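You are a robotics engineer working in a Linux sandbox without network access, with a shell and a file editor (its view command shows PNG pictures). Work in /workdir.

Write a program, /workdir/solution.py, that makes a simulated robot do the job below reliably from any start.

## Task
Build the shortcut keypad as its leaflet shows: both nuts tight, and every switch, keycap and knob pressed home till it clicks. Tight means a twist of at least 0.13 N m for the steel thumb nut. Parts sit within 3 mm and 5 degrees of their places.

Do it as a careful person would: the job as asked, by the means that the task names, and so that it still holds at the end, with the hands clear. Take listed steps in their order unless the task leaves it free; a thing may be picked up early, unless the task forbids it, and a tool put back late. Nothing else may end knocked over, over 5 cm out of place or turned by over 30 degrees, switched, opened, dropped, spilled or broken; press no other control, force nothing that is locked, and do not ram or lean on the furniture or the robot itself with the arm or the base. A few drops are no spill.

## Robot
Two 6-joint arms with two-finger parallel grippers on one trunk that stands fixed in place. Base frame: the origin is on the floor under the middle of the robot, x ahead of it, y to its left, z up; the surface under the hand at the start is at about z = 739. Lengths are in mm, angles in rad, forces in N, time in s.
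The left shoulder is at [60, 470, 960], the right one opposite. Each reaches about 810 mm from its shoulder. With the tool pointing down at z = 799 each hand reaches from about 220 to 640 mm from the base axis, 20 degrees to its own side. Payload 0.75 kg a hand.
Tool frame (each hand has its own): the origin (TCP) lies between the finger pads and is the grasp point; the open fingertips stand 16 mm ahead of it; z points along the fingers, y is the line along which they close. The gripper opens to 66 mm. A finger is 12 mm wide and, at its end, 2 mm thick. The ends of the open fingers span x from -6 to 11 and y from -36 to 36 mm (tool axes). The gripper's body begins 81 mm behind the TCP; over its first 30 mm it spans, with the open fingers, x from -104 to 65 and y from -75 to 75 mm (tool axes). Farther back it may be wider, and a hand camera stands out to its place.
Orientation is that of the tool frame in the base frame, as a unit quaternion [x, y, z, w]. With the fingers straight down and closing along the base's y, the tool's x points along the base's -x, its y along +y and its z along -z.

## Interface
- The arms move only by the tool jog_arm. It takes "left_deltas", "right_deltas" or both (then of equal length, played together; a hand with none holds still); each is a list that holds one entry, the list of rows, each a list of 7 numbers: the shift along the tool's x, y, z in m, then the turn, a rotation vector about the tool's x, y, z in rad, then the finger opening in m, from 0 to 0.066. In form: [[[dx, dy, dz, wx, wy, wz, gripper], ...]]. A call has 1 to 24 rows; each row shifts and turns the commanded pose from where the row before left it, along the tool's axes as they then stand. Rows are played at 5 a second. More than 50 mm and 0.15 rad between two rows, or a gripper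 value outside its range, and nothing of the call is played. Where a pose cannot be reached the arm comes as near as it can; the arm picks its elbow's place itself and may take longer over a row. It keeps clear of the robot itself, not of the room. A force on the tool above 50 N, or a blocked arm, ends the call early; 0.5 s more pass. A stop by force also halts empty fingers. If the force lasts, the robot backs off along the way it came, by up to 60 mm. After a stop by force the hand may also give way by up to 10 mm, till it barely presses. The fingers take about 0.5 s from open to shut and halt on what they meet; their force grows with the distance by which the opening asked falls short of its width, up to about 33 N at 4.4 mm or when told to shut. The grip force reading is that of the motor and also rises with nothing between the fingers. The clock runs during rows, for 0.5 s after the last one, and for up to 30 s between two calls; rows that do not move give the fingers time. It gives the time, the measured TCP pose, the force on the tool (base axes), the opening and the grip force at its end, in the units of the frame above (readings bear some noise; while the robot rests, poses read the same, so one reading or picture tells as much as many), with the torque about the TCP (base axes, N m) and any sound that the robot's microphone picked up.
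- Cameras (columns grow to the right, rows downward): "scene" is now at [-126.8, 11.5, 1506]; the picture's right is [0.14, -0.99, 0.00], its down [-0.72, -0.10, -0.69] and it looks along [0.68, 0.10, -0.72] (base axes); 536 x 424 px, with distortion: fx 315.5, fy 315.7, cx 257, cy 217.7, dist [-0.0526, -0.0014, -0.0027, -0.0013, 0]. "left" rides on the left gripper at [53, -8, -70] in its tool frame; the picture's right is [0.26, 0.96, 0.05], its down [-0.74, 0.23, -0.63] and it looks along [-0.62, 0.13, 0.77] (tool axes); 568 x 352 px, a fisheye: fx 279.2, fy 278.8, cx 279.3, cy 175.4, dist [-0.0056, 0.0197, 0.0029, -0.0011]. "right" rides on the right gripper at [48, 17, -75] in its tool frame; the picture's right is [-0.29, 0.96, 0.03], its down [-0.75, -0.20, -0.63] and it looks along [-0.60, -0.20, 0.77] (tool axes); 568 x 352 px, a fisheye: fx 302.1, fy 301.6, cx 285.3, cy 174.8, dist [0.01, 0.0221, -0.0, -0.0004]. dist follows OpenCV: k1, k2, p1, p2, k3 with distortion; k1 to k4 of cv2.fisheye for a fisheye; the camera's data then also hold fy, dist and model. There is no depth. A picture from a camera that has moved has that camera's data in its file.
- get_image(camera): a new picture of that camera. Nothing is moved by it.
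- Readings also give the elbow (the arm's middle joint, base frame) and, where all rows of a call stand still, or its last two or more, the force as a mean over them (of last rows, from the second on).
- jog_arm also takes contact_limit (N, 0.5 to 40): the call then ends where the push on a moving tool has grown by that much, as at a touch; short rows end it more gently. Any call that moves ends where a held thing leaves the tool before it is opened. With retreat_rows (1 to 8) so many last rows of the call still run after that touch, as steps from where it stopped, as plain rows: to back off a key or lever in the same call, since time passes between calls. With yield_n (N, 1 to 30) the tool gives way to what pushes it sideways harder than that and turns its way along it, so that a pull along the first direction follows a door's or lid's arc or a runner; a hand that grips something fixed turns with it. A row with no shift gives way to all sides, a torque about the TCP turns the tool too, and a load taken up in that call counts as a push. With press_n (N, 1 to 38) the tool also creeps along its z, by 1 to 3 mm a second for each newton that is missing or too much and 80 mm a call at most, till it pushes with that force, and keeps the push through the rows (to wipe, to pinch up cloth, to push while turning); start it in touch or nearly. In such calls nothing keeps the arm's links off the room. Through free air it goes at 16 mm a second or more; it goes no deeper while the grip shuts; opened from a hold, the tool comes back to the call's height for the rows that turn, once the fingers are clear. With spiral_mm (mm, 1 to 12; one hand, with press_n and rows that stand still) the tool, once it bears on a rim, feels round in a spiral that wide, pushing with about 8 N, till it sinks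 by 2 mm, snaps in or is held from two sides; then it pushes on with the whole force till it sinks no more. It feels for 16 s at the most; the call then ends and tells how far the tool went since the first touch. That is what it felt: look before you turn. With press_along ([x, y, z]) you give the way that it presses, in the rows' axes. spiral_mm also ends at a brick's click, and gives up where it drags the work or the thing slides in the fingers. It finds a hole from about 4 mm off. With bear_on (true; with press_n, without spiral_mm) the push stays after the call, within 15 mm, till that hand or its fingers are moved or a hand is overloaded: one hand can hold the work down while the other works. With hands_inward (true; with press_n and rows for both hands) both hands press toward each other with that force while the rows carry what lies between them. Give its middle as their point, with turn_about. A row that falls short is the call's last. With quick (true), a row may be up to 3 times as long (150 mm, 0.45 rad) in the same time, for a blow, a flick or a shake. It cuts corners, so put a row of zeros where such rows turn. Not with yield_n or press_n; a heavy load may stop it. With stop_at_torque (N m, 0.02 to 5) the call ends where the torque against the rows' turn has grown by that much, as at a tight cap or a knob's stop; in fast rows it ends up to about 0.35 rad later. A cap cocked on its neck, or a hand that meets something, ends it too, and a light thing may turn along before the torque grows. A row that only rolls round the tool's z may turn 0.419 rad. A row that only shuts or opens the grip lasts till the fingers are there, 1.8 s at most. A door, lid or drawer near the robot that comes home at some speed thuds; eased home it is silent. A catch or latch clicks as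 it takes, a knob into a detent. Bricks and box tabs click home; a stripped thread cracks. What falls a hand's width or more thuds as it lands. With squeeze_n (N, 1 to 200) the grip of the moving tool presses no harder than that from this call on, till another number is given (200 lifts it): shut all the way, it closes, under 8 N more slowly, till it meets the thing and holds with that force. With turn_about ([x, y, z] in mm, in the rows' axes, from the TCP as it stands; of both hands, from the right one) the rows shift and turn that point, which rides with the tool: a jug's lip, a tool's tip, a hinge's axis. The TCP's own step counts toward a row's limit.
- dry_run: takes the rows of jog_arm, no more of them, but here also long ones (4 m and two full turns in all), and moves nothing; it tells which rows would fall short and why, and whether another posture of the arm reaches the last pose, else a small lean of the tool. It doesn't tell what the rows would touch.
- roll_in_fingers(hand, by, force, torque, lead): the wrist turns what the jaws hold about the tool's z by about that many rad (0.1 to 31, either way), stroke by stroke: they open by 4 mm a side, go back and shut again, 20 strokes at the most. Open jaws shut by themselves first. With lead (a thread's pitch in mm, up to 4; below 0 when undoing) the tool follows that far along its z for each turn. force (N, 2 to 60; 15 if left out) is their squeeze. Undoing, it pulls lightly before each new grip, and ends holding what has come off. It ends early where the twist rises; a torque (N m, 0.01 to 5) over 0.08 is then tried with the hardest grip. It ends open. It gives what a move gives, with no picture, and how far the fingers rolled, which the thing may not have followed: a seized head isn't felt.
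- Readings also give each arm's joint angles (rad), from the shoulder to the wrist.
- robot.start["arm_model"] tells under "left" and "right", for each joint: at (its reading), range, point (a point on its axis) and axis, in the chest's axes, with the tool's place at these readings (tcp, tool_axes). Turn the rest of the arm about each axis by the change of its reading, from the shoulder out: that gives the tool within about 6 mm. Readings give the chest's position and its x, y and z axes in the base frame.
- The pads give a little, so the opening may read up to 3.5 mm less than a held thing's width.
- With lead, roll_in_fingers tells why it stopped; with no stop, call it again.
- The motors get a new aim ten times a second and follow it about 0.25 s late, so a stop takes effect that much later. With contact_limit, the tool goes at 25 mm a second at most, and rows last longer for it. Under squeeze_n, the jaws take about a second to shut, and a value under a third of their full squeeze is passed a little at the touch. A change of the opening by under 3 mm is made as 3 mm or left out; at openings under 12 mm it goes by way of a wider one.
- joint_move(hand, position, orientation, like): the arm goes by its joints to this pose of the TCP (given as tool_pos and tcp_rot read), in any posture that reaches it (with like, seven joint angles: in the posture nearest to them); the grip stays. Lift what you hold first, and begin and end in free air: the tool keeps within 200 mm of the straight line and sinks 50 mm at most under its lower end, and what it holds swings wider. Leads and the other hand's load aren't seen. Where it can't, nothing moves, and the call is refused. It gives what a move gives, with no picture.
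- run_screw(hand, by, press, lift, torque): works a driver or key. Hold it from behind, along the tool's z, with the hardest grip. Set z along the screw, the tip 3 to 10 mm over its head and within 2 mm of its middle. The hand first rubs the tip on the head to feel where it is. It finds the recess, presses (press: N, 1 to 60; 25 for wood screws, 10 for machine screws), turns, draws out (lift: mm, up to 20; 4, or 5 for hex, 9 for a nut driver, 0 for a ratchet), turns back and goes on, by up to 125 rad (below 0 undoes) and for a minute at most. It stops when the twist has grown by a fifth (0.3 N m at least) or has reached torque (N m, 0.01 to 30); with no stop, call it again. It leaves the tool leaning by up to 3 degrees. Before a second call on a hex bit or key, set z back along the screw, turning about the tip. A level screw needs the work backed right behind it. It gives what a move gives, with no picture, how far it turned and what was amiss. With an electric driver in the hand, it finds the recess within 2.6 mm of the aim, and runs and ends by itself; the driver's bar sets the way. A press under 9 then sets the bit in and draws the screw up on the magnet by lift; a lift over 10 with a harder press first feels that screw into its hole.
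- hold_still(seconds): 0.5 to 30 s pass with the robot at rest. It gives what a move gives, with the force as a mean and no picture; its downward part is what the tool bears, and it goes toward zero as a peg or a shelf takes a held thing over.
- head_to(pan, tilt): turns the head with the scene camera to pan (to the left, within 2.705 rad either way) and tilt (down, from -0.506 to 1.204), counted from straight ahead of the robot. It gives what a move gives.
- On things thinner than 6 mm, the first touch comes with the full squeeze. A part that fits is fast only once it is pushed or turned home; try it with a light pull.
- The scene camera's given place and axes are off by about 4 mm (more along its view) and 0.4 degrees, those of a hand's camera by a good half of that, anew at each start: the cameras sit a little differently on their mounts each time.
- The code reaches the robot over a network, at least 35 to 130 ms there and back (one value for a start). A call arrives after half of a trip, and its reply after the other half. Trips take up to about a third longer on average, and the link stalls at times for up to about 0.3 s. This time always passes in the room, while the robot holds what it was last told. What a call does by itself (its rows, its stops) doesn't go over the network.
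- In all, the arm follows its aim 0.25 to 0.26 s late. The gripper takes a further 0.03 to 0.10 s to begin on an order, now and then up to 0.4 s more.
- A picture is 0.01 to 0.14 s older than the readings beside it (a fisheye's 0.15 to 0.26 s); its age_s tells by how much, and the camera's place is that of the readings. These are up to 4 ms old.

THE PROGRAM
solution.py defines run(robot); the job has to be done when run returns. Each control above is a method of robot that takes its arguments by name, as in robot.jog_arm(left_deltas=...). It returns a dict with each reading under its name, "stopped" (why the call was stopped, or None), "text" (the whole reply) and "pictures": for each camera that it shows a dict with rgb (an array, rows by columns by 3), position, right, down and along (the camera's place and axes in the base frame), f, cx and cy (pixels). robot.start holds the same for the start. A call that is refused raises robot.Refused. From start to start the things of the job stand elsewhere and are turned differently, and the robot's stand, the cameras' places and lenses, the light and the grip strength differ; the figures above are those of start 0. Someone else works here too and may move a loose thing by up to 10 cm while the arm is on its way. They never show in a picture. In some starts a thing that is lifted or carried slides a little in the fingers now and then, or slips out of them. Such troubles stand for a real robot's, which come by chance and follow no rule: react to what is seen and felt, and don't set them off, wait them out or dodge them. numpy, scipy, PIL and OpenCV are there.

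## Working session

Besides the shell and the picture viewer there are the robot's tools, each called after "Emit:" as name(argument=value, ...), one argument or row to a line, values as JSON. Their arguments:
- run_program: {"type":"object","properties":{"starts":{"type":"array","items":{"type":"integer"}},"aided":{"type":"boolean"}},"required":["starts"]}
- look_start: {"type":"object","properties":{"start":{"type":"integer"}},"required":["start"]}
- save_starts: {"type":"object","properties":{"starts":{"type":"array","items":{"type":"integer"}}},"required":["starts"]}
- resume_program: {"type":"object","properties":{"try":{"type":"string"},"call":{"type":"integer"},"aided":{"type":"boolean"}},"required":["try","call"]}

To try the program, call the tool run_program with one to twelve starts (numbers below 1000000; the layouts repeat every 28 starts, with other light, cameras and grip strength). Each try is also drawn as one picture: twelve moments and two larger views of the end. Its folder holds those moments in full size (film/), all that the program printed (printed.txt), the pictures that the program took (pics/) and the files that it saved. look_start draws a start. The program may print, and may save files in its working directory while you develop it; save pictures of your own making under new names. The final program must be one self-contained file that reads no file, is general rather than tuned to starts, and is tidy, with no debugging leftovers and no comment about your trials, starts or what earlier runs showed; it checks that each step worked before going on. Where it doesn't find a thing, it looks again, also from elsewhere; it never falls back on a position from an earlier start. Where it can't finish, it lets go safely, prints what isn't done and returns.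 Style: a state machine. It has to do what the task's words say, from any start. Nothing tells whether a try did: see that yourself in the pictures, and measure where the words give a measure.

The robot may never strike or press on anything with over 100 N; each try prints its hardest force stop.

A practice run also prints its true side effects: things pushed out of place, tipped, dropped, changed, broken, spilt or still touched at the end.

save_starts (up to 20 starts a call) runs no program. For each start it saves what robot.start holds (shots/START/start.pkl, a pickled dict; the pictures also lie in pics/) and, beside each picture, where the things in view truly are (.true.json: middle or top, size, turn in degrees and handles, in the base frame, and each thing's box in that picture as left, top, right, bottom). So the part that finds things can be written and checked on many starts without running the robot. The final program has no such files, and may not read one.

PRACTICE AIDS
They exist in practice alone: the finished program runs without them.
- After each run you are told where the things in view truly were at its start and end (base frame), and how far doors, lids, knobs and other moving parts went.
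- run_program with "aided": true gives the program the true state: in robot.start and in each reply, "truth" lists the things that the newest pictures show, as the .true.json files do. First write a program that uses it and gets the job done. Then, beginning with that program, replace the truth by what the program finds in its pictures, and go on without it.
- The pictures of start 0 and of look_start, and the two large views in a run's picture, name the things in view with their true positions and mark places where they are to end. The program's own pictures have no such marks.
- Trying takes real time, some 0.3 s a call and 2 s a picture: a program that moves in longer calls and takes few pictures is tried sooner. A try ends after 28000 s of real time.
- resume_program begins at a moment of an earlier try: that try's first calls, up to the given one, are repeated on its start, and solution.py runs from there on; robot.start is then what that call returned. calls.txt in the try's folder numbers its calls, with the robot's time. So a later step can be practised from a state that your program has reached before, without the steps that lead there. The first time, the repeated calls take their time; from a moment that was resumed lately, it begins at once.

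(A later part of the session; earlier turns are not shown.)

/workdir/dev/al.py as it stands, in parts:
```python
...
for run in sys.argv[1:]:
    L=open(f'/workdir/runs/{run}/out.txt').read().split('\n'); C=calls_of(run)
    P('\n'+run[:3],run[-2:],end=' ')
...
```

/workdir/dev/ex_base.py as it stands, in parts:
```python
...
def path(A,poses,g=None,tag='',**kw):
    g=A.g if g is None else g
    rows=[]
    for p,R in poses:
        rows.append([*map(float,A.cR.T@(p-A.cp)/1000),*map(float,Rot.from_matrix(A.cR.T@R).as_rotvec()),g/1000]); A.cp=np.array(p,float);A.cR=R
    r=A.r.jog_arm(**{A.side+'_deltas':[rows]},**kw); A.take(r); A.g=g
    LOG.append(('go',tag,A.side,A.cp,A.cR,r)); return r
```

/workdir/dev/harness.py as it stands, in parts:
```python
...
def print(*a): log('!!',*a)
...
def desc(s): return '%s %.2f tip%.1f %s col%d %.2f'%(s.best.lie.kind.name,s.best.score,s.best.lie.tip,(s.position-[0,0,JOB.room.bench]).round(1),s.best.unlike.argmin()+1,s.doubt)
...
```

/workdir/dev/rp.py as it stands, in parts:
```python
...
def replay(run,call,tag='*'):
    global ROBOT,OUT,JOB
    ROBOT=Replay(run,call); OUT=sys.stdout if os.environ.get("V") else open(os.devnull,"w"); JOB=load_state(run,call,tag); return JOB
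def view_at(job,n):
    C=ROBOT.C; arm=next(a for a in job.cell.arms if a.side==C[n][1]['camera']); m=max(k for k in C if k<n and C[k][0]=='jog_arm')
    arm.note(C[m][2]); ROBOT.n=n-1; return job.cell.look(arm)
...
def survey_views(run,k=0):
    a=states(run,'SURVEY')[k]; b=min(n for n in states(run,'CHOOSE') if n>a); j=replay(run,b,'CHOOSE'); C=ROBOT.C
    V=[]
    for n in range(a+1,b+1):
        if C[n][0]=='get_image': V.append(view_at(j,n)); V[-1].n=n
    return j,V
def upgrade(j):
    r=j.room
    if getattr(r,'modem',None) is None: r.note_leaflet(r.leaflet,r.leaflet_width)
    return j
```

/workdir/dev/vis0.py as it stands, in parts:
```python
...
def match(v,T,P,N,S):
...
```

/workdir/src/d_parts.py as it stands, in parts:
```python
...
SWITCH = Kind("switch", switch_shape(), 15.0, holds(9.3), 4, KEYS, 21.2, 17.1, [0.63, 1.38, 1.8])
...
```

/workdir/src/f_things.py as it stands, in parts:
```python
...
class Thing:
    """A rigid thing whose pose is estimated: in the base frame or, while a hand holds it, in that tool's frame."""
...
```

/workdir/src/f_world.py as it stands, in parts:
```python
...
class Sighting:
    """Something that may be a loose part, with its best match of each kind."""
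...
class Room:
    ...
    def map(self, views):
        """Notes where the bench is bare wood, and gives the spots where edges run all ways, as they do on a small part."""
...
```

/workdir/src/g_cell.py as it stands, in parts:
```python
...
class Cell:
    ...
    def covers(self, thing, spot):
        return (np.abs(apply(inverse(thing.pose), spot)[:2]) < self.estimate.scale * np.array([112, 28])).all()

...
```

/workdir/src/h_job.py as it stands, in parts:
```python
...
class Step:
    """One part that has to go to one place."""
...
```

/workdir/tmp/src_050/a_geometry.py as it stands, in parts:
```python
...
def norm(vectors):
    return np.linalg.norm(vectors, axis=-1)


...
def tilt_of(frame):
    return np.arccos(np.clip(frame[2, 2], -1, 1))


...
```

```bash
cd /workdir && cat src/f_things.py src/f_world.py; cat dev/harness.py
```

```text
# ---------------------------------------------------------------- things

class Thing:
    """A rigid thing whose pose is estimated: in the base frame or, while a hand holds it, in that tool's frame."""

    MODEL_ERROR = np.array([0.08, 0.08, 0.2, 0.002, 0.002, 0.001])

    def __init__(self, shape, frame, estimate, doubt, holder=None, of_kit=True):
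        self.shape, self.frame, self.estimate, self.holder, self.of_kit = shape, frame, estimate, holder, of_kit
        self.block = estimate.add(self, doubt)
        self.lead, self.last_seen = 0.0, None

    def correct(self, change):
        self.frame = self.frame @ small_pose(change)

    @property
    def pose(self):
        return self.holder.tool @ self.frame if self.holder else self.frame

    @property
    def scale(self):
        return self.estimate.scale if self.of_kit else 1.0

    def at(self, x, y, z=0.0):
        """The pose of a point of the shape."""
        return self.pose @ pose(position=np.array([x, y, z]) * self.scale)

    def relocate(self, frame, doubt, holder=None):
        self.frame, self.holder, self.last_seen = frame, holder, None
        self.estimate.loosen(self.block, doubt, 0.0)

    def loosen(self, doubt):
        self.estimate.loosen(self.block, doubt)

    def in_camera(self, view):
        """The pose in the camera's frame, in the units of the shape."""
        return resized(inverse(view.arm.mount if self.holder else view.camera) @ self.frame, 1 / self.scale)

    def sensitivity(self, view):
        """How that pose changes with the estimate."""
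        arm, estimate, seen = view.arm, self.estimate, self.in_camera(view)
        turn, place = seen[:3, :3].T, seen[:3, 3]
        by_camera = -np.block([[turn / self.scale, turn @ np.cross(place, np.eye(3))], [np.zeros((3, 3)), turn]])
        jacobian = np.zeros((6, len(estimate.covariance)))
        jacobian[:, self.block] = np.diag([1 / self.scale] * 3 + [1] * 3)
        jacobian[:3, estimate.block[0]] = -turn @ place * self.of_kit
        jacobian[:, arm.block[arm.MOUNT]] = by_camera
        if not self.holder:
            tool, motion = arm.true_forward(view.joints)
            camera = tool @ arm.mount
            motion[:3] += np.cross(motion[3:].T, camera[:3, 3] - tool[:3, 3]).T
            by_joints = by_camera @ np.kron(np.eye(2), camera[:3, :3].T) @ motion
            jacobian[:, arm.block[:18]] = np.hstack([by_joints, by_joints * arm.levers(view.joints), by_joints])
        return jacobian

    def fit(self, view):
        """Looks for the thing as far round its expected place as the doubt about it goes."""
        expected = self.in_camera(view)
        prior, eye = self.estimate.spread(self.sensitivity(view)) + np.diag(self.MODEL_ERROR ** 2), inverse(expected)[:3, 3]
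        doubt, distance, extent = np.sqrt(np.diag(prior)), norm(eye), norm(self.shape.points[:, :2]).max()
        blur = (1.5 if extent < 20 else 0.5) * distance / view.lens["f"]        # it alters a thing's size
        prior[:3, :3] += np.outer(eye, eye) * (blur / extent) ** 2
        cell, starts = max(distance / view.lens["f"], extent / 140, doubt[0] / 18), [expected]
        if view.share_shown(expected, self.shape.points) > min(0.2, norm(doubt[:3]) / 50):
            yaws = spaced(min(3 * doubt[5], 0.8), 2.5 * cell / extent)
            sizes = 1 + spaced(min(2 * doubt[2] / distance, 0.15), 4 * cell / extent)
            starts.append(search(view, self.shape, expected, min(2 + 3 * norm(doubt[:3]), 130), cell, yaws, sizes)[1])
        reaches = (9, 6, 4, 3, 2, 2) if doubt[3:5].max() > 0.015 else (4, 3, 2, 2)
        fit = max((Fit(view, self.shape, start, expected, prior, reaches) for start in starts), key=lambda fit: fit.support)
        fit.prior, fit.surprise = prior, np.sqrt(fit.change @ np.linalg.solve(prior, fit.change))
        return fit

    def accept(self, view, fit):
        self.estimate.update(self.sensitivity(view), lambda: pose_vector(inverse(self.in_camera(view)) @ fit.pose),
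                             fit.prior, fit.covariance)
        self.last_seen = fit.pose, fit.support

    def track(self, view, support=0.45, in_view=0.25):
        """Takes the picture in if it shows the thing plainly, about where it is expected."""
        fit = self.fit(view)
        seen = fit.support > support and fit.in_view > in_view and fit.surprise < 6
        if seen:
            self.accept(view, fit)
        return seen

    def watch(self, view, doubt, **limits):
        """Tracks a thing that may have shifted by about this doubt or, failing that, by several times more."""
        for factor in (1, 7):
            self.loosen(factor * np.asarray(doubt))
            if self.track(view, **limits):
                return True
        return False

    def watch_for_slip(self, view, doubt):
        """A held part is measured anew only if it has plainly moved, as the edges behind it can mislead."""
        seen, support = self.last_seen
        unmoved = Fit(view, self.shape, seen, seen, np.diag(self.MODEL_ERROR ** 2) / 100, (2,)).support
        if unmoved < 0.45 * support:
            self.watch(view, doubt, support=max(0.4, 2 * unmoved), in_view=0.15)

    def seek(self, view, guesses, doubt):
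        """Tracks a thing afresh, from the likeliest of these poses."""
        def merit(guess):
            self.relocate(guess, doubt)
            fit = self.fit(view)
            return fit.support * min(fit.in_view, 0.5)

        self.relocate(max(guesses, key=merit), doubt)
        return self.track(view, 0.48, 0.4)

    def turn_round(self):
        self.frame, self.lead = self.frame @ pose(rot_z(np.pi)), -self.lead
        self.estimate.loosen(self.block[[0, 1, 3, 4]], 0.0, -1.0)

    def face_likelier_way(self, view):
        """Adds up, picture by picture, by how much the thing matches better than it would after a half turn."""
        for _ in range(2):
            fit = self.fit(view)
            self.lead += fit.support * fit.in_view
            self.turn_round()
        if self.lead < 0:
            self.turn_round()


# ---------------------------------------------------------------- colours and loose parts

class Palette:
    """The keys' colours on the leaflet, from left to right, as one camera sees them."""

    def __init__(self, view, drawing):
        def patch(x, y, half):
            return np.median(view.flatten(drawing @ pose(position=[x, y, 0]), half, 1.3)[0], (0, 1))

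        self.paper = patch(0, -48, (70, 4))
        self.keys = np.array([self.tint(patch(*at, (3, 3))) for at in KEYS])

    def tint(self, colour):
        """What each channel lacks to the strongest one, weighted by how little the light changes that."""
        balanced = colour / self.paper
        return (balanced.max() - balanced) / max(balanced.max(), 0.4) * [2.5, 3.5, 1.8]


class Match:
    """How well a kind of part, lying in one way, fits the pictures of a spot."""

    def __init__(self, views, weights, guess, scale, lie, yaws, radius=14):
        self.lie = lie
        frame, self.fits = follow(views, lie.shape, guess, scale, radius, yaws, [4, 4, 3.5, 0.003, 0.003, 0.15])
        self.frame = triangulated(frame, views, self.fits, lie.shape.points.mean(0), scale)
        self.score = np.average([fit.support - self.wrong_end(view, fit) for view, fit in zip(views, self.fits)], weights=weights)
        self.score = self.score * (1.2 if lie.kind is SWITCH else 1) - 0.07 * (lie.tip > 0) - 0.08 * (tilt_of(guess) > 0.01)

    def wrong_end(self, view, fit):
        """A knob's ends differ only by the bore: the cost of seeing it where it should not be, or the other way round."""
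        if self.lie.kind is not KNOB:
            return 0.0
        frame = fit.pose @ self.lie.pose
        facing = unit(inverse(frame)[:3, 3] - KNOB.height / 2 * UP)[2]
        bore, face = (view.colours(view.pixels(apply(frame, circle(size, KNOB.height * (facing > 0))))[None]).sum(-1).min()
                      for size in (3, 10))
        return 0.4 * abs(facing) * abs(np.clip(5 * (0.95 - (bore + 1) / (face + 1)), 0, 1) - (facing < 0))

    def leaning(self, views, weights, scale):
        """The best match if the part may also lean on something."""
        best = self
        for step in (0.25, 0.15, 0.08):
            middle = self.lie.shape.points.mean(0) * scale
            guesses = [best.frame @ placed(rot(step * turn[:3, 0]), middle, middle) for turn in turned(pose(), 4)]
            best = max([best] + [Match(views, weights, guess, scale, self.lie, spaced(0.15, 0.15), 4) for guess in guesses],
                       key=lambda match: match.score)
        return best

    def unexplained(self, views, weights, spot, scale):
        return np.average([np.log(unexplained(view, self.lie.shape, fit.pose, apply(inverse(view.camera), spot) / scale))
                           for view, fit in zip(views, self.fits)], weights=weights)

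    def note_colour(self, views, weights, palettes):
        """Notes how little this looks like the part for each of its kind's places."""
        kind, distances, brightness = self.lie.kind, [], []
        painted = kind.shape.points[kind.shape.points[:, 2] >= 8 * (kind is SWITCH)]
        inner = apply(self.lie.pose, 0.35 * painted.mean(0) + 0.65 * painted)
        for view, fit in zip(views, self.fits):
            colours, palette = view.colours(view.pixels(apply(fit.pose, inner))[None])[0], palettes[view.arm]
            colour = np.median(colours[np.argsort(colours.sum(1))[:len(colours) // 2]], 0)      # highlights are clipped
            tint = palette.tint(colour)
            distances.append(norm(palette.keys - tint) if kind in COLOURED else [0.6 * norm(tint)] * len(kind.places))
            brightness.append(colour.max())
        off_colour = np.average(distances, 0, weights * np.clip(260 - np.array(brightness), 5, 35))
        darkness = np.clip((85 - np.average(brightness, weights=weights)) / 35, 0, 1)
        self.unlike = 2 * (0.8 - self.score) + off_colour + 0.7 * abs(darkness - (kind is KNOB))


class Sighting:
    """Something that may be a loose part, with its best match of each kind."""

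    def __init__(self, views, spot, scale, palettes, any_lie, any_tilt=False):
        ball = np.vstack([circle(30, 0, corners=6), circle(30, 18, corners=6)]) + spot

        def worth(view):
            camera = view.camera
            clear = view.share_shown(inverse(camera), ball)
            return (clear + 0.01) ** 4 * (camera[2, 3] - spot[2]) / norm(camera[:3, 3] - spot) ** 2

        views = sorted(views, key=worth, reverse=True)[:3]
        weights = [worth(view) ** 2 for view in views]
        matches = [Match(views, weights, pose(position=spot + UP), scale, lie, yaws)
                   for kind in SMALL_PARTS for lie in kind.lies if any_lie or not lie.tip for yaws in lie.yaw_ranges]
        if any_tilt:
            matches += [match.leaning(views, weights, scale) for match in matches if not match.lie.tip]
        matches = list(dict.fromkeys(matches))
        middle = max(matches, key=lambda match: match.score).frame[:3, 3] + 7 * UP
        left = np.array([match.unexplained(views, weights, middle, scale) for match in matches])
        for match, own in zip(matches, left):
            if match.lie.kind is NUT:       # steel mirrors its surroundings
                match.score -= 0.1 * (own - left.min())
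            else:
                match.score -= 0.15 * (own - left.min()) + 0.12 * (own + 2.3)
        self.matches = {match.lie.kind: match for match in sorted(matches, key=lambda match: match.score)}
        for match in self.matches.values():
            match.note_colour(views, weights, palettes)
        self.best = min(self.matches.values(), key=lambda match: match.unlike.min())
        self.position, self.doubt = self.best.frame[:3, 3], self.best.unlike.min()

    def is_at(self, position):
        return norm((self.position - position)[:2]) < 10

    def unlike(self, step):
        """How little this looks like the part that a step needs."""
        return 1.5 * self.matches[step.kind].unlike[step.number] - 0.5 * self.doubt


# ---------------------------------------------------------------- the room

class Room:
    """What the hands must keep clear of: the leaflet, the robot's body and all that stands on the bench."""

    CELL, MIDDLE, HALF = 1.25, np.array([490.0, 0.0]), np.array([260, 440])

    def __init__(self):
        self.bench = self.leaflet = self.leaflet_width = self.modem = None
        self.cluttered = np.ones(2 * self.HALF[::-1] + 1, np.float32)
        self.clutter_height = self.known_height = 0 * self.cluttered

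    def note_leaflet(self, frame, width):
        self.leaflet, self.leaflet_width = frame, width
        self.modem = level([*frame[:2, 3], self.bench], yaw_of(frame)) @ pose(position=MODEM_PLACE)

    def cells(self, points):
        return np.clip(np.round((points[..., :2] - self.MIDDLE) / self.CELL).astype(np.int32) + self.HALF, 0, 2 * self.HALF)

    def grid(self):
        rows, columns = np.indices(self.cluttered.shape, np.float32)
        return (np.dstack([columns, rows]) - self.HALF) * self.CELL + self.MIDDLE

    def disc(self, diameter):
        return cv2.getStructuringElement(cv2.MORPH_ELLIPSE, (int(diameter / self.CELL) | 1,) * 2)

    def paint(self, layer, points, value):
        return cv2.fillConvexPoly(layer, cv2.convexHull(self.cells(points).astype(np.int32)), value)

    def map(self, views):
        """Notes where the bench is bare wood, and gives the spots where edges run all ways, as they do on a small part."""
        grid, plane = self.grid(), pose(position=[*self.MIDDLE, self.bench + 9])
        middle = (np.abs(grid - self.MIDDLE) < [150, 250]).all(-1)
        weight, bare, busy = 0.002, 0.0, 0.0

        def laid_flat(view):
            camera = view.camera
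            image, clear = view.flatten(inverse(camera) @ plane, self.HALF, self.CELL)
            height = camera[2, 3] - self.bench
            nearness = 200 * height / (height ** 2 + ((grid - camera[:2, 3]) ** 2).sum(-1))
            return image, cv2.erode(clear, np.ones((17, 17))) * nearness ** 5

        for arm in {view.arm for view in views}:
            own = [view for view in views if view.arm is arm]
            wood = np.median(np.vstack([image[middle & (worth > 0.05)][::20] for image, worth in map(laid_flat, own)]), 0)
            for image, worth in map(laid_flat, own):
                xx, yy, xy = gradient_products(image)
                edgy = np.dstack([xx + yy, xx - yy, 2 * xy]) / (xx + yy + 8.0 ** 2)[..., None]
                around = cv2.GaussianBlur(edgy, (0, 0), 6 / self.CELL)
                ratio = np.log((image + 10) / (wood + 10))
                shade = ratio.mean(-1)
                wooden = (norm(ratio - shade[..., None]) < 0.22) & (shade > -0.7)
                bare = bare + worth * (wooden & (cv2.GaussianBlur(edgy[..., 0], (0, 0), 1.5) < 0.45))
                busy, weight = busy + worth * (around[..., 0] - norm(around[..., 1:])), weight + worth
        self.cluttered = np.clip(1.4 - 2 * bare / weight, 0, 1).astype(np.float32)
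        busy = cv2.GaussianBlur(busy / weight, (0, 0), 2)
        return grid[(busy == cv2.dilate(busy, np.ones((13, 13)))) & (busy > 0.24)]

    def discount(self, outlines):
        """Takes known things out of the clutter. Of the rest, what is broad is taken to be tall."""
        for outline in outlines:
            self.paint(self.cluttered, outline, 0)
        self.cluttered = cv2.morphologyEx(self.cluttered, cv2.MORPH_OPEN, self.disc(4))
        broad = cv2.morphologyEx((self.cluttered > 0.5).astype(np.uint8), cv2.MORPH_OPEN, self.disc(40))
        self.clutter_height = 18 + 32 * cv2.dilate(broad, self.disc(16))

    def set_known(self, outlines):
        self.known_height = 0 * self.cluttered
        for outline in sorted(outlines, key=lambda points: points[:, 2].mean()):
            self.paint(self.known_height, outline, outline[:, 2].mean() - self.bench)

    def intrusion(self, points, margin=10.0):
        """How deep the points go into the margins round the leaflet, the wall behind it, the modem and the robot's body."""
        x, y, z = apply(inverse(self.leaflet), points).T
        leaflet = np.minimum.reduce([self.leaflet_width / 2 - np.abs(x), LEAFLET_HEIGHT * self.leaflet_width - y, -z])
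        wall = y * np.cos(LEAFLET_SLOPE) - z * np.sin(LEAFLET_SLOPE) - LEAFLET_DEPTH * self.leaflet_width
        modem = (MODEM_SIZE * [0.5, 0.5, 1] - np.abs(apply(inverse(self.modem), points))).min(1)
        body = np.minimum(190 - points[:, 0], 848 - points[:, 2])
        return max(0.0, leaflet.max() + margin, wall.max() + margin, 2 * modem.max() + margin, body.max() + min(margin, 10))

    def hindrance(self, tool, hull):
        """The cost of having a hand with this hull at that pose."""
        points = apply(tool, hull)
        cells, height = tuple(self.cells(points).T[::-1]), points[:, 2] - self.bench
        doubtful = (self.cluttered[cells] * np.clip(self.clutter_height[cells] - height, 0, 10)).mean()
        certain = np.clip(self.known_height[cells] - height, 0, self.known_height[cells])
        too_low = (-1.5 - 0.1 * hull[:, 2] - height).max(initial=0)
        return 0.3 * doubtful + 0.1 * norm(certain) + too_low + (self.intrusion(points) / 10) ** 2

    def free_spots(self, giver, taker, kept_free=None, count=3):
        """Spots on bare wood, far from all else, that one arm reaches and the other reaches with ease."""
        free = ((self.cluttered < 0.4) & (self.known_height == 0)).astype(np.uint8)
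        if kept_free is not None:
            self.paint(free, kept_free, 0)
        grid, spots = self.grid(), []
        cost = (30 / np.clip(self.CELL * cv2.distanceTransform(free, cv2.DIST_L2, 3), 1, 55)) ** 3
        cost += np.clip(300 - grid[..., 0], 0, None) / 100      # nearer the robot the bench ends
        for arm, leeway in ((giver, 150), (taker, 25)):
            distance = norm(grid - arm.chain.shoulder[:2])
            cost += np.clip(np.abs(distance - 440) - 120, 0, None) / leeway + np.abs(grid[..., 0] - 390) / 1500
        for _ in range(count):
            spots.append(np.r_[grid.reshape(-1, 2)[cost.argmin()], self.bench])
            cost[norm(grid - spots[-1][:2]) < 20] = np.inf
        return spots


# ---- dev harness (after rec.py)
import builtins, traceback
OUT=None; ROBOT=None
def log(*a):
    builtins.print(ROBOT.n,'t%.0f'%ROBOT.t,*a,file=OUT,flush=True)
def print(*a): log('!!',*a)
_KINDS={k.name:k for k in BOARDS+SMALL_PARTS}
class _P(pickle.Pickler):
    def persistent_id(s,o):
        if o is ROBOT: return ('robot',)
        if isinstance(o,Kind): return ('kind',o.name)
        if isinstance(o,Lie): return ('lie',o.kind.name,o.kind.lies.index(o))
        if isinstance(o,State): return ('state',o.name)
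        if isinstance(o,(Fit,View)): return ('none',)
        if isinstance(o,type) and globals().get(o.__name__) is o and o.__module__==Rec.__module__: return ('g',o.__name__)
        return None
class _U(pickle.Unpickler):
    def persistent_load(s,p): return {'robot':lambda:ROBOT,'kind':lambda:_KINDS[p[1]],'lie':lambda:_KINDS[p[1]].lies[p[2]],'state':lambda:State[p[1]],'none':lambda:None,'g':lambda:globals()[p[1]]}[p[0]]()
import gzip
def save_state(obj,tag=''):
    with gzip.open('dbg/state_%d_%s.pkl'%(ROBOT.n,tag),'wb',1) as f: _P(f).dump(obj)
def load_state(run,call,tag='*'):
    import glob
    if ROBOT: ROBOT.n=call
    return _U(gzip.open(sorted(glob.glob(f'/workdir/runs/{run}/dbg/state_{call}_{tag}.pkl'),key=os.path.getmtime)[0],'rb')).load()
def begin(robot):
    global OUT,ROBOT
    OUT=open('out.txt','w'); ROBOT=Rec(robot); os.makedirs('dbg',exist_ok=True); return ROBOT
DEG=np.array([1,1,1,57.3,57.3,57.3])
def tru(name,near=None):
    c=[t for t in ROBOT.truth or [] if name in t['name']]
    if near is not None: c=sorted((t for t in c if norm(np.array(t['centre'])-near)<40),key=lambda t:norm(np.array(t['centre'])-near))
    return c[0] if c else None
def true_pose(t): return level([*t['centre'][:2],t['foot_top_z'][0]],np.radians(t['yaw']))
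def brief(t): return t and '| %s %d %d z%d yaw%d tilt%d'%(t['name'][:9],*t['centre'][:2],t['foot_top_z'][0]-(tru('keypad base') or t)['foot_top_z'][0],t['yaw'],t['tilt'])
def _wrap(cls,name,after):
    f=getattr(cls,name)
    def g(self,*a,**k):
        r=f(self,*a,**k)
        if ROBOT: after(self,r,*a,**k)
        return r
    setattr(cls,name,g)
def _fit(self,f,view):
    nm='keypad' if self is JOB.keypad else 'tips' if not self.of_kit else 'part' if self is JOB.cell.part else 'board'
    if f.support>0:
        if JOB.state.name not in ('LOOK_ROUND','SURVEY') and (f.support<0.5 or f.surprise>2.5): log('   fit',nm,'s%.2f v%.2f m%.1f'%(f.support,f.in_view,f.surprise),(f.change*DEG).round(1))
        ROBOT.put('fit',{'n':ROBOT.n,'name':nm,'s':f.support},(view.pixels(apply(f.pose,f.points)).astype(np.float32),f.hits.astype(np.float32)))
_wrap(Thing,'fit',_fit)
def _move(self,r,*t,**k):
    m=self.miss(t[-1],PINCH)
    if norm(m[:3])>4 and JOB.state.name not in ('LOOK_ROUND','SURVEY','FIND') or norm(m[:3])>12: log('   move',self.side,t[-1][:3,3].round(),'miss',m[:3].round(1))
_wrap(Arm,'move',_move)
_wrap(Arm,'settle',lambda s,r,t,point=PINCH,*a,**k:r or log('   unsettled',s.miss(t,point)))
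_wrap(Arm,'grip',lambda s,r,o:o==0 and JOB.state.name!='TIGHTEN' and log('   gap',r))
_wrap(Arm,'press',lambda s,r,p,*f:log('   press',f[-1],where(),s.reply[s.side+'_contact_force']))
_wrap(Arm,'roll',lambda s,r,a:s.twist>0.1 and log('   twist q%.2f %.3f gap %.1f'%(s.joints[5],s.twist,s.gap)))
def where():
    j=JOB; k=j.keypad
    return (pose_vector(inverse(k.at(*j.step.place)@j.target)@j.thing.pose)*DEG/[1,1,k.scale,1,1,1]).round(1)
def _work(self,r,arm,held=None,k=1):
    if held:
        j=JOB; t=tru({'switch':'key switch'}.get(j.step.kind.name,j.step.kind.name),held.pose[:3,3])
        log('  at',where(),*([(apply(inverse(j.keypad.at(*s)),held.at(*s)[:3,3])/held.scale).round(1) for s in STUDS] if j.step.kind in BOARDS else []),brief(t))
_wrap(Cell,'look_at_work',_work)
def desc(s): return '%s %.2f tip%.1f %s col%d %.2f'%(s.best.lie.kind.name,s.best.score,s.best.lie.tip,(s.position-[0,0,JOB.room.bench]).round(1),s.best.unlike.argmin()+1,s.doubt)
_wrap(Cell,'inspect',lambda c,s,*a:log('  inspect',desc(s)))
def instrument(job,until=None):
    global JOB
    JOB=job
    for st in State:
        def make(f,st):
            def g(self):
                if st.name in ('CHOOSE','PLAN','CARRY','SEAT','THREAD','START_THREAD','TIGHTEN','PUSH_HOME','PRESS','SLIDE','RECOVER','SURVEY','SET_DOWN','CHECK'): save_state(self,st.name)
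                u=until and until(self)
                if isinstance(u,State): return u
                if u or os.path.exists('/workdir/STOP'): return None
                if st.name not in ('CHOOSE','PLAN','TICK_OFF'): log(st.name,self.step,'cpu%.0f'%time.process_time())
                try: r=f(self)
                finally:
                    if st.name=='CHECK': log('  sits',(pose_vector(inverse(self.keypad.at(*self.step.place))@self.thing.pose)*DEG/[1,1,self.keypad.scale,1,1,1]).round(1),brief(tru(self.step.kind.name.replace('switch','key switch') if self.step.kind is SWITCH else self.step.kind.name,self.thing.pose[:3,3])))
                if st.name=='PLAN' and r==State.PICK:
                    P=self.thing.pose@self.grasp
                    log('PLAN',self.arm.side,'direct' if self.direct else 'via %s'%self.target[:2,3].round(),'lean %.2f'%np.arcsin(-P[2,0]),'at',P[:3,3].round(),'hind %.2f'%self.room.hindrance(P,hand_points(opening_for(self.step.kind))))
                if st.name=='SURVEY':
                    L=self.loose_parts(); log(' parts',len(L),'of',len(self.cell.sightings),'missing',[str(s) for s in self.steps if s.kind in SMALL_PARTS and s not in L],'worst %.2f'%max([0]+[v.unlike(s) for s,v in L.items()]),'scale %.3f'%self.keypad.scale)
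                if st.name=='MAKE_ROOM': log(' keypad',self.keypad.pose[:2,3].round(),'->',self.goal[:2,3].round())
                return r
            return g
        setattr(Job,st.name.lower(),make(getattr(Job,st.name.lower()),st))
def drive(job,until=None):
    instrument(job,until)
    try: job.run()
    except Exception: log('!! CRASH',traceback.format_exc())
    log('END')
def resume(robot,run,call,tag='*'):
    robot=begin(robot); job=load_state(run,call,tag)
    for a in job.cell.arms: c=a.clicked; a.note(robot.start); a.clicked=c
    return job
Arm.clicked=False
```

```bash
cd /workdir && cat >> dev/rp.py <<'E'
Thing.last_seen=None; Step.pushes=0
E
cat >> dev/harness.py <<'E'
Thing.last_seen=None; Step.pushes=0
E
time python3 dev/smoke.py 048_start44 2>&1 | cut -c1-400 | tail -60
```

```text
CHOOSE 94 switch 1 MAKE_ROOM FIND PLAN
CHOOSE 305 thumb nut 1 MAKE_ROOM SLIDE CHOOSE
CHOOSE 1183 knob 2 FINISH None
SLIDE 123 circuit board CHOOSE MAKE_ROOM FIND
SLIDE 305 thumb nut 1 CHOOSE MAKE_ROOM FIND
PLAN 99 switch 1 PICK the hand does not get down to it
PLAN 468 thumb nut 2 PICK CARRY START_THREAD
PLAN 1158 knob 2 PICK CARRY SEAT
SET_DOWN 110 circuit board CHOOSE MAKE_ROOM SLIDE
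SET_DOWN 269 thumb nut 1 CHOOSE MAKE_ROOM SLIDE
CARRY 155 circuit board THREAD CHECK TICK_OFF
CARRY 655 switch 2 SEAT ROCK PRESS
CARRY 1167 knob 2 SEAT PRESS CHECK
THREAD 160 circuit board CHECK TICK_OFF CHOOSE
THREAD 191 switch plate CHECK TICK_OFF SURVEY
SEAT 609 switch 1 PRESS CHECK PUSH_HOME
SEAT 748 switch 5 PRESS CHECK PUSH_HOME
SEAT 1171 knob 2 PRESS CHECK TICK_OFF
START_THREAD 344 thumb nut 1 CHECK TIGHTEN CHECK
START_THREAD 482 thumb nut 2 CHECK TIGHTEN CHECK
TIGHTEN 354 thumb nut 1 CHECK TICK_OFF CHOOSE
TIGHTEN 492 thumb nut 2 CHECK TICK_OFF CHOOSE
PRESS 613 switch 1 CHECK PUSH_HOME TICK_OFF
PRESS 753 switch 5 CHECK PUSH_HOME TICK_OFF
PRESS 1176 knob 2 CHECK TICK_OFF CHOOSE
PUSH_HOME 624 switch 2 TICK_OFF CHOOSE FIND
PUSH_HOME 764 switch 6 TICK_OFF CHOOSE FIND
PUSH_HOME 1136 knob 2 TICK_OFF CHOOSE FIND
CHECK 171 switch plate TICK_OFF CHOOSE FIND
CHECK 587 switch 1 TICK_OFF CHOOSE FIND
CHECK 1183 knob 2 TICK_OFF CHOOSE FINISH
RECOVER 216 switch 2 CHOOSE MAKE_ROOM FIND
RECOVER 999 keycap 5 CHOOSE FIND PLAN
real	0m28.595s
user	0m28.548s
sys	0m0.164s
```

```bash
cd /workdir && cat src/b_arm.py | sed -n 120,352p
```

```text
    def strain(self, tool):
        """How awkward a pose is for the arm: 0 at ease, infinite out of reach."""
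        wrist = self.to_wrist(tool)
        length, bearing = norm(wrist), heading(wrist)
        if length > self.reach or norm(wrist[:2]) < 150 or abs(bearing) > 1.7:
            return np.inf
        dip = np.arccos((FOREARM ** 2 + length ** 2 - UPPER_ARM ** 2) / (2 * FOREARM * length)) - np.arcsin(wrist[2] / length)
        elbow = wrist[2] + FOREARM * np.sin(dip) - LOWEST_ELBOW
        on_forearm = (rot_z(bearing) @ rot([0, dip, 0])).T @ tool[:3, :3]
        twist, roll = heading(-on_forearm[:0:-1, 2]), heading(-on_forearm[0])
        if not 0.35 < np.arccos(on_forearm[0, 2]) < 2.05 or abs(twist) > 1.4 or abs(roll) > 2.8 or elbow < 0:
            return np.inf
        return (max(0.0, length + 45 - self.reach) / 60) ** 2 + 0.02 * abs(roll) + max(0.0, 0.4 - elbow / 30)


class Arm:
    """One arm, steered by its true pose. Its joints stick, so the command has to lead them by their slack."""

    SLACK = np.array([2.6, 5.1, 4.2, 1.3, 3.1, 2.4]) * 1e-3
    DROOP = np.array([0.0, 27.6, 9.7, 75.0, 41.0, 0.0]) * 1e-3
    STIFFNESS = np.array([43, 265, 380, 110, 170, 40]) * 1e3       # N mm a radian
    TRIMMING = [1, 3, 4, 5]        # the joints that make small corrections
    FOLDING = np.array([0, -0.5, 1, 0, -0.5, 0])       # how they go with the elbow when the wrist comes nearer
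    OFFSET, SAG, DRIFT, MOUNT = np.arange(24).reshape(4, 6)
    DOUBT = np.r_[np.array([20, 20, 20, 50, 35, 45, 0, 10, 6, 45, 22, 0, 0.6, 0.6, 0.8, 1.5, 1.2, 1.2]) * 1e-3,
                  2.0, 2.0, 3.0, 0.004, 0.004, 0.004]

    def __init__(self, robot, side, estimate):
        self.robot, self.side, self.estimate = robot, side, estimate
        self.chain = Chain(robot.start["arm_model"][side], np.round(robot.start["chest position"]))
        self.errors = np.zeros(24)
        self.block = estimate.add(self, self.DOUBT)
        self.clicked, self.partner = False, None
        self.note(robot.start)
        self.bracket = inverse(self.read_pose) @ camera_pose(robot.start["pictures"][side])
        self.believe(self.joints - 0.75 * self.droop(self.joints))
        self.last_seen_from = self.joints
        self.opening = WIDE

    def correct(self, change):
        self.errors = self.errors + change
        self.chain.reach = REACH - 60 * self.errors[2]

    def note(self, reply):
        side = self.side
        self.reply = reply
        self.read_pose = pose(Rotation.from_quat(reply[side + "_tcp_rot"]).as_matrix(), reply[side + "_tool_pos"])
        self.joints = self.chain.solve(self.read_pose, np.array(reply[side + "_joint angles"])[JOINTS])
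        self.gap = reply[side + "_finger_gap"]
        self.twist = -self.read_pose[:3, 2] @ reply[side + "_torque"]
        self.force = norm(reply[side + "_contact_force"])
        self.clicked |= any(sound in str(reply.get("heard")) for sound in ("snap", "click"))

    def note_picture(self, picture):
        """The small errors that depend on the posture fade as the arm moves on."""
        self.joints = self.chain.solve(camera_pose(picture) @ inverse(self.bracket), self.joints)
        kept = np.exp(-0.005 - norm(self.joints - self.last_seen_from) / 0.8)
        self.errors[self.DRIFT] *= kept
        self.estimate.loosen(self.block[self.DRIFT], self.DOUBT[self.DRIFT] * np.sqrt(1 - kept ** 2), kept)
        self.last_seen_from = self.joints

    def levers(self, joints):
        """How much the hand's weight bears on each joint."""
        tool, motion = self.chain.forward(joints)
        return -(motion[2] - 0.74 * WRIST * np.cross(motion[3:].T, tool[:3, 2])[:, 2]) / 500

    def joint_error(self, joints):
        return self.errors[self.OFFSET] + self.errors[self.DRIFT] + self.errors[self.SAG] * self.levers(joints)

    def true_forward(self, joints):
        return self.chain.forward(joints + self.joint_error(joints))

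    @property
    def tool(self):
        return self.true_forward(self.joints)[0]

    @property
    def mount(self):
        return self.bracket @ small_pose(self.errors[self.MOUNT])

    def droop(self, joints):
        return self.DROOP * self.levers(joints)

    def aim_for(self, joints, lead):
        """The aim that draws the joints to these angles; lead is 1 or -1 for a joint that has to move that way."""
        droop = self.droop(joints)
        return joints - droop + np.clip(lead, -1, 1) * (self.SLACK + 0.56 * np.abs(droop))

    def believe(self, aim, learning=0.2):
        """The robot doesn't tell its commanded pose; this sets where it is taken to be."""
        self.aim, self.learning = aim.clip(*self.chain.limits), learning
        self.command = self.chain.forward(self.aim)[0]

    def rows_to(self, aim, opening):
        """The rows that bring the command to these joint angles."""
        moves, aim = aim is not self.aim, aim.clip(*self.chain.limits)
        step = pose_vector(inverse(self.command) @ self.chain.forward(aim)[0]) * moves
        if norm(step[:3]) > 48 or norm(step[3:]) > 0.145:
            return self.rows_to((self.aim + aim) / 2, opening) + self.rows_to(aim, opening)
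        step = np.r_[step[:3].round(1), step[3:].round(4)]
        self.command, self.aim, self.opening = self.command @ small_pose(step), aim, float(np.clip(opening, 0, WIDE))
        return [[*(step[:3] / 1000).tolist(), *step[3:].tolist(), self.opening / 1000]]

    def jog(self, rows, partner_rows=None):
        """After a stop, or where a row fell short, the robot has set its command anew."""
        moving = {self: rows, self.partner: partner_rows}
        try:
            reply = self.robot.jog_arm(**{arm.side + "_deltas": [own] for arm, own in moving.items() if own})
        except self.robot.Refused as refusal:
            reply = {**self.reply, "stopped": str(refusal)}
        for arm, own in moving.items():
            arm.note(reply)
            if reply["stopped"] or own and "out of reach" in reply["text"]:
                arm.believe(arm.joints - 0.5 * arm.droop(arm.joints), 1.0)
        if reply["stopped"]:
            raise Trouble(f"the {self.side} arm was stopped: {reply['stopped']}")

    def play(self, aims, opening=None):
        opening, aims = self.opening if opening is None else opening, list(aims)
        while aims:
            rows = []
            while aims and len(rows) <= 20:
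                rows += self.rows_to(aims.pop(0), opening)
            self.jog(rows)

    @property
    def roll_left(self):
        """How far the tool can still roll clockwise."""
        return ROLL + self.chain.sign * self.joints[5]

    def roll(self, angle):
        """Rolls the tool about its z, which the last joint does alone."""
        count = max(1, int(np.ceil(abs(angle) / 0.41)))
        turn = round(angle / count, 4)
        self.believe(self.chain.solve(self.command @ pose(rot_z(count * turn)),
                                      self.aim - np.eye(6)[5] * self.chain.sign * count * turn), self.learning)
        self.jog([[0, 0, 0, 0, 0, turn, self.opening / 1000]] * count)

    def aims_along(self, tools):
        """The aims that lead the tool through these poses, and the joint angles that it should end at."""
        joints, aims, lead = self.joints, [], np.zeros(6)
        for tool in tools:
            true = self.chain.solve(self.chain.pulled_in(tool), joints + self.joint_error(joints))
            last, joints = joints, true - self.joint_error(true)
            lead = np.clip(lead + (joints - last) / 0.002, -1, 1)
            aims.append(self.aim_for(joints, lead))
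        return aims + aims[-1:], joints

    def move(self, *targets, step=30.0, opening=None, free=True):
        """Goes through the poses on straight lines. In free air, what the joints end up short by is learnt."""
        aims, joints = self.aims_along(tool for start, end in zip((self.tool, *targets), targets)
                                       for tool in self.chain.between(start, end, step, end is targets[-1]))
        self.play(aims, opening)
        if free:
            self.believe(self.aim + self.learning * np.clip(self.joints - joints, -0.03, 0.03))

    def miss(self, target, point):
        """How far a point of the tool is from where the target pose has it, and the turn about z that is missing."""
        tool = self.tool
        return np.r_[apply(target, point) - apply(tool, point), rotvec(target[:3, :3] @ tool[:3, :3].T)[2]]

    def motion(self, point):
        """The Jacobian of a point of the tool."""
        tool, motion = self.true_forward(self.joints)
        motion[:3] += np.cross(motion[3:].T, tool[:3, :3] @ point).T
        return motion

    def trim(self, point):
        """The joint steps that make up for each part of a miss."""
        steps = np.zeros((6, 4))
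        steps[self.TRIMMING] = np.linalg.inv(self.motion(point)[[0, 1, 2, 5]][:, self.TRIMMING])
        return steps

    def settle(self, target, point=PINCH, aside=0.7, height=1.0, tries=6, across=np.inf):
        """Trims the pose with as few joints as will do. Across is the line along which the fingers close."""
        for _ in range(tries):
            if norm(swing_between(self.tool[:3, 2], target[:3, 2])) > 0.03:
                self.move(target, step=6)
            miss = self.miss(target, point)
            if norm(miss[:2]) < aside and abs(miss[2]) < height and abs(miss[:2] @ target[:2, 1]) < across:
                return True
            miss[2] *= abs(miss[2]) > 0.7 * height
            step = self.trim(point) @ miss
            step[1] *= miss[2] != 0
            wanted = self.joints + step
            self.play([self.aim_for(wanted, step / [1, 5e-4, 1, 2e-3, 2e-3, 2e-3])] * 2)
            error = self.joints - wanted
            self.believe(self.aim + 0.3 * error * (np.abs(step) > 5e-4) + error[2] * self.FOLDING)
        return False

    def bearing_down(self, target, point, force):
        """The aim with which a point of the tool, at its place in the target pose, pushes straight down."""
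        joints = self.joints + self.trim(point) @ self.miss(target, point)
        torques = -self.motion(point)[2] * force
        return self.aim_for(joints, torques / 200) + torques / self.STIFFNESS

    def press(self, point, *forces):
        self.play([self.bearing_down(self.tool, point, force) for force in (*forces, forces[-1])])

    def peck(self, target, point, lift):
        """Lifts a point of the tool over its place in the target pose and lets it sink through there, barely pushing."""
        joints = self.joints + self.trim(point) @ self.miss(raised(target, lift), point)
        above = self.aim_for(joints, (joints - self.joints) / 0.002)
        heights = [*np.arange(lift - 1, -3, -1.0), -3, -3]
        self.play([above, above] + [self.bearing_down(raised(target, z), point, 0.5 + 0.5 * (z < -1.5)) for z in heights])

    def feel_about(self, target, point, depth, zigzag, sweep, roll=0.0):
        """Bears lightly on a rim and moves the wrist to and fro, so that a point of the tool finds its hole."""
        trim = self.trim(point)
        joints = self.joints + trim @ self.miss(target, point)
        middle = self.aim_for(joints, np.eye(6)[1]) + [0, -trim[1, 2] * depth, 0.001 * depth, 0, 0, 0]
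        strokes = [middle + [0, 0, 0, sweep * along, zigzag * (-1) ** i, roll * along]
                   for i, along in enumerate(np.linspace(-1, 1, 9))]
        self.play([*np.repeat([middle, *strokes], 2, 0), middle])

    def rock(self, point, tilt, force):
        """Leans the tool all round on a point of it, while that pushes down."""
        start, torques = self.tool, -self.motion(point)[2] * force
        swings = [tilt * np.clip(3.5 - abs(angle - 3.5), 0, 0.7) / 0.7 * rot_z(1.15 * angle)[0] for angle in np.arange(0, 7.1, 0.35)]
        tools = [placed(rot(swing) @ start[:3, :3], point, apply(start, point)) for swing in swings]
        aims, _ = self.aims_along(tool for tool in tools if self.chain.strain(tool) < np.inf or tool is tools[-1])
        self.play([aim + torques / self.STIFFNESS for aim in aims])

    def grip(self, opening):
        self.play([self.aim], opening)
        return self.gap


def camera_pose(picture):
    axes = np.stack([picture["right"], picture["down"], picture["along"]], 1)
    return pose(Rotation.from_matrix(axes).as_matrix(), picture["position"])
```

```bash
cd /workdir && cat dev/ze.py; grep -n "inspect" runs/048_start48/out.txt | tail -20; grep -n "inspect" runs/048_start44/out.txt | awk '$1+0>0' | tail -14
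```

```text
# height errors of inspections, and supports of the small parts
exec(open('/workdir/dev/rp.py').read())
import re
for pat in sys.argv[1:]:
  for d in sorted(glob.glob('/workdir/runs/'+pat)):
    run=d.split('/')[-1]; L=open(d+'/out.txt').read().split('\n'); C=calls_of(run); o=[]
    B=next(t for t in C[0][2]['truth'] if t['name']=='keypad base')['foot_top_z'][0]
    for l in L:
        m=re.match(r'(\d+) .*inspect (\D+) \S+ tip0.0 \[(.*?)\]',l)
        if m:
            n=int(m.group(1)); p=np.array(m.group(3).split(),float)
            ts=[t for k in range(n-4,n+8) if k in C for t in C[k][2].get('truth') or [] if norm(np.array(t['centre'][:2])-p[:2])<18 and t['size'][0]<25]
            if ts: o.append('%s%d:%.1f'%(m.group(2)[:2],ts[0]['foot_top_z'][0]-B,p[2]))
    builtins.print(run[2:],[(t['size'],t['foot_top_z'][1]-B) for t in C[0][2]['truth'] if 'rack' in t['name']],' '.join(o))
518:1250 t1908   inspect knob 0.76 tip1.6 [ 386.8 -321.1    0.3] col1 0.11
520:1254 t1915   inspect knob 0.73 tip1.6 [ 386.5 -320.7    1. ] col1 0.15
526:1274 t1946   inspect knob 0.79 tip3.1 [ 391.  -321.2   -3.4] col1 0.05
528:1278 t1952   inspect knob 0.76 tip3.1 [ 391.4 -321.8   -3.3] col1 0.11
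534:1299 t1986   inspect knob 0.78 tip1.6 [ 388.  -321.6    0. ] col1 0.07
536:1303 t1992   inspect knob 0.70 tip1.6 [ 387.6 -321.3    1.3] col1 0.21
542:1325 t2026   inspect knob 0.76 tip3.1 [ 389.  -323.4   -4.2] col1 0.09
544:1329 t2033   inspect knob 0.78 tip3.1 [ 388.7 -322.6   -3.2] col1 0.06
552:1352 t2067   inspect knob 0.78 tip1.6 [ 389.  -319.     0.4] col1 0.06
554:1356 t2073   inspect knob 0.49 tip1.6 [ 388.6 -319.5    1.6] col1 0.64
561:1380 t2108   inspect knob 0.80 tip1.6 [ 390.4 -319.2    1.1] col1 0.03
563:1384 t2115   inspect knob 0.45 tip1.6 [ 390.2 -317.9    2.3] col1 0.74
576:1407 t2150   inspect knob 0.76 tip1.6 [ 392.7 -319.8    0.8] col1 0.10
578:1411 t2156   inspect knob 0.77 tip1.6 [ 392.6 -319.9    0.5] col1 0.09
584:1433 t2190   inspect knob 0.78 tip3.1 [ 389.1 -323.8   -4.8] col1 0.06
586:1437 t2196   inspect knob 0.79 tip3.1 [ 388.8 -323.7   -4.1] col1 0.06
592:1459 t2230   inspect knob 0.76 tip1.6 [ 388.4 -321.9    0.1] col1 0.10
594:1463 t2236   inspect knob 0.77 tip1.6 [ 388.1 -321.7    0.8] col1 0.07
601:1485 t2270   inspect knob 0.86 tip0.0 [ 389.1 -322.9   -1.8] col1 -0.09
603:1489 t2276   inspect knob 0.82 tip0.0 [ 389.  -322.9   -1.1] col1 -0.01
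212:703 t1107   inspect switch 0.76 tip0.0 [487.6  99.7   6.6] col4 0.25
232:736 t1152   inspect switch 0.89 tip0.0 [593.   69.9   1.3] col5 -0.14
258:780 t1225   inspect switch 0.61 tip0.0 [561.5 -59.1   1.9] col6 0.60
286:830 t1303   inspect switch 0.74 tip0.0 [533.3 149.2   6.3] col7 0.29
307:859 t1350   inspect keycap 0.92 tip0.0 [ 386.8 -302.5   -0.8] col1 0.04
330:888 t1394   inspect keycap 0.63 tip0.0 [ 483.7 -293.5    1. ] col2 0.68
352:915 t1434   inspect keycap 0.75 tip0.0 [ 291.2 -451.2   -0. ] col3 0.43
381:964 t1504   inspect keycap 0.87 tip0.0 [ 355.5 -237.6   -1.8] col4 0.08
404:993 t1547   inspect keycap 0.48 tip3.1 [ 401.6 -365.5  -10.6] col5 0.76
413:1009 t1572   inspect keycap 0.53 tip0.0 [ 397.5 -364.8    5.1] col5 0.62
434:1036 t1612   inspect keycap 0.84 tip0.0 [ 492.2 -441.2   -1.1] col6 0.22
462:1079 t1675   inspect keycap 0.83 tip0.0 [ 449.8 -361.9   -1.1] col7 0.14
483:1108 t1720   inspect knob 0.80 tip0.0 [421.2 127.9   1.1] col1 0.03
511:1158 t1791   inspect knob 0.78 tip0.0 [ 424.7 -266.5   -0.9] col1 0.10
```

```bash
cd /workdir && cat > dev/insp.py <<'E'
# re-evaluates recorded inspections: insp.py run nviews calls...
exec(open('/workdir/dev/rp.py').read())
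import re
run=sys.argv[1]; nv=int(sys.argv[2]); L=open(f'/workdir/runs/{run}/out.txt').read().split('\n')
want=set(map(int,sys.argv[3:]))
for l in L:
    m=re.match(r'(\d+) .*inspect (\D+) \S+ tip\S+ \[(.*?)\]',l)
    if not m or want and int(m.group(1)) not in want: continue
    n=int(m.group(1)); p=np.array(m.group(3).split(),float)
    f=sorted((int(os.path.basename(f).split('_')[1]),f) for f in glob.glob(f'/workdir/runs/{run}/dbg/state_*.pkl'))
    k=min([a for a,_ in f if a>=n] or [f[-1][0]]); j=upgrade(replay(run,k)); C=ROBOT.C
    ns=[k for k in sorted(C) if k<=n and C[k][0]=='get_image'][-nv:]
    V=[view_at(j,k) for k in ns]
    t0=time.time(); s=Sighting(V,np.r_[p[:2],j.room.bench+(SWITCH.home if j.cell.covers(j.keypad,p+[0,0,j.room.bench]) else 0)],j.keypad.scale,j.cell.palettes,True,True)
    ts=[t for k in range(n-4,n+8) if k in C for t in C[k][2].get('truth') or [] if norm(np.array(t['centre'][:2])-p[:2])<18 and t['size'][0]<25]
    B=next(t for t in C[0][2]['truth'] if t['name']=='keypad base')['foot_top_z'][0]
    builtins.print(l[l.index('inspect')+8:],'=>',desc(s),'tilt %.0f'%np.degrees(tilt_of(s.best.frame)),ts and (ts[0]['name'][:8],ts[0]['foot_top_z'][0]-B,ts[0]['tilt']),n,'%.1fs'%(time.time()-t0))
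E
python3 dev/insp.py 048_start48 2 1224 1228 1250 1274 1278 1299 1325 1329 1356 1433 1485; python3 dev/insp.py 048_start44 2 993 1009 703 830
```

```text
knob 0.76 tip1.6 [ 386.8 -321.1    0.3] col1 0.11 => knob 0.72 tip1.6 [ 386.6 -321.     0.1] col1 0.18 tilt 0 [] 1250 1.3s
knob 0.79 tip3.1 [ 391.  -321.2   -3.4] col1 0.05 => knob 0.79 tip3.1 [ 390.3 -321.5   -0.8] col1 0.05 tilt 0 [] 1274 1.3s
knob 0.76 tip3.1 [ 391.4 -321.8   -3.3] col1 0.11 => knob 0.78 tip3.1 [ 391.1 -321.4   -2.1] col1 0.07 tilt 0 [] 1278 1.3s
knob 0.78 tip1.6 [ 388.  -321.6    0. ] col1 0.07 => knob 0.70 tip1.6 [ 387.8 -321.4    0.8] col1 0.22 tilt 0 [] 1299 1.3s
knob 0.76 tip3.1 [ 389.  -323.4   -4.2] col1 0.09 => knob 0.76 tip3.1 [ 388.6 -322.8   -1.6] col1 0.09 tilt 0 [] 1325 1.3s
knob 0.78 tip3.1 [ 388.7 -322.6   -3.2] col1 0.06 => knob 0.78 tip3.1 [ 388.2 -322.9   -1.6] col1 0.05 tilt 0 [] 1329 1.2s
knob 0.49 tip1.6 [ 388.6 -319.5    1.6] col1 0.64 => knob 0.74 tip1.6 [ 388.9 -319.1    1.1] col1 0.15 tilt 0 [] 1356 1.3s
knob 0.78 tip3.1 [ 389.1 -323.8   -4.8] col1 0.06 => knob 0.78 tip3.1 [ 388.5 -323.2   -1.9] col1 0.05 tilt 0 [] 1433 1.3s
knob 0.86 tip0.0 [ 389.1 -322.9   -1.8] col1 -0.09 => knob 0.85 tip0.0 [ 388.8 -322.4    0.6] col1 -0.06 tilt 0 [] 1485 1.3s
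switch 0.76 tip0.0 [487.6  99.7   6.6] col4 0.25 => switch 0.76 tip0.0 [488.   99.7   5.8] col4 0.26 tilt 0 ('green ke', 6.0, 0) 703 1.3s
switch 0.74 tip0.0 [533.3 149.2   6.3] col7 0.29 => switch 0.74 tip0.0 [533.5 149.1   6.3] col7 0.28 tilt 0 ('white ke', 6.0, 0) 830 1.3s
keycap 0.48 tip3.1 [ 401.6 -365.5  -10.6] col5 0.76 => keycap 0.58 tip0.0 [ 399.4 -365.5    1.9] col5 0.56 tilt 9 ('pink key', 0.0, 0) 993 1.3s
keycap 0.53 tip0.0 [ 397.5 -364.8    5.1] col5 0.62 => keycap 0.54 tip0.0 [ 398.1 -364.8    3.2] col5 0.61 tilt 0 ('pink key', 0.0, 0) 1009 1.3s
```

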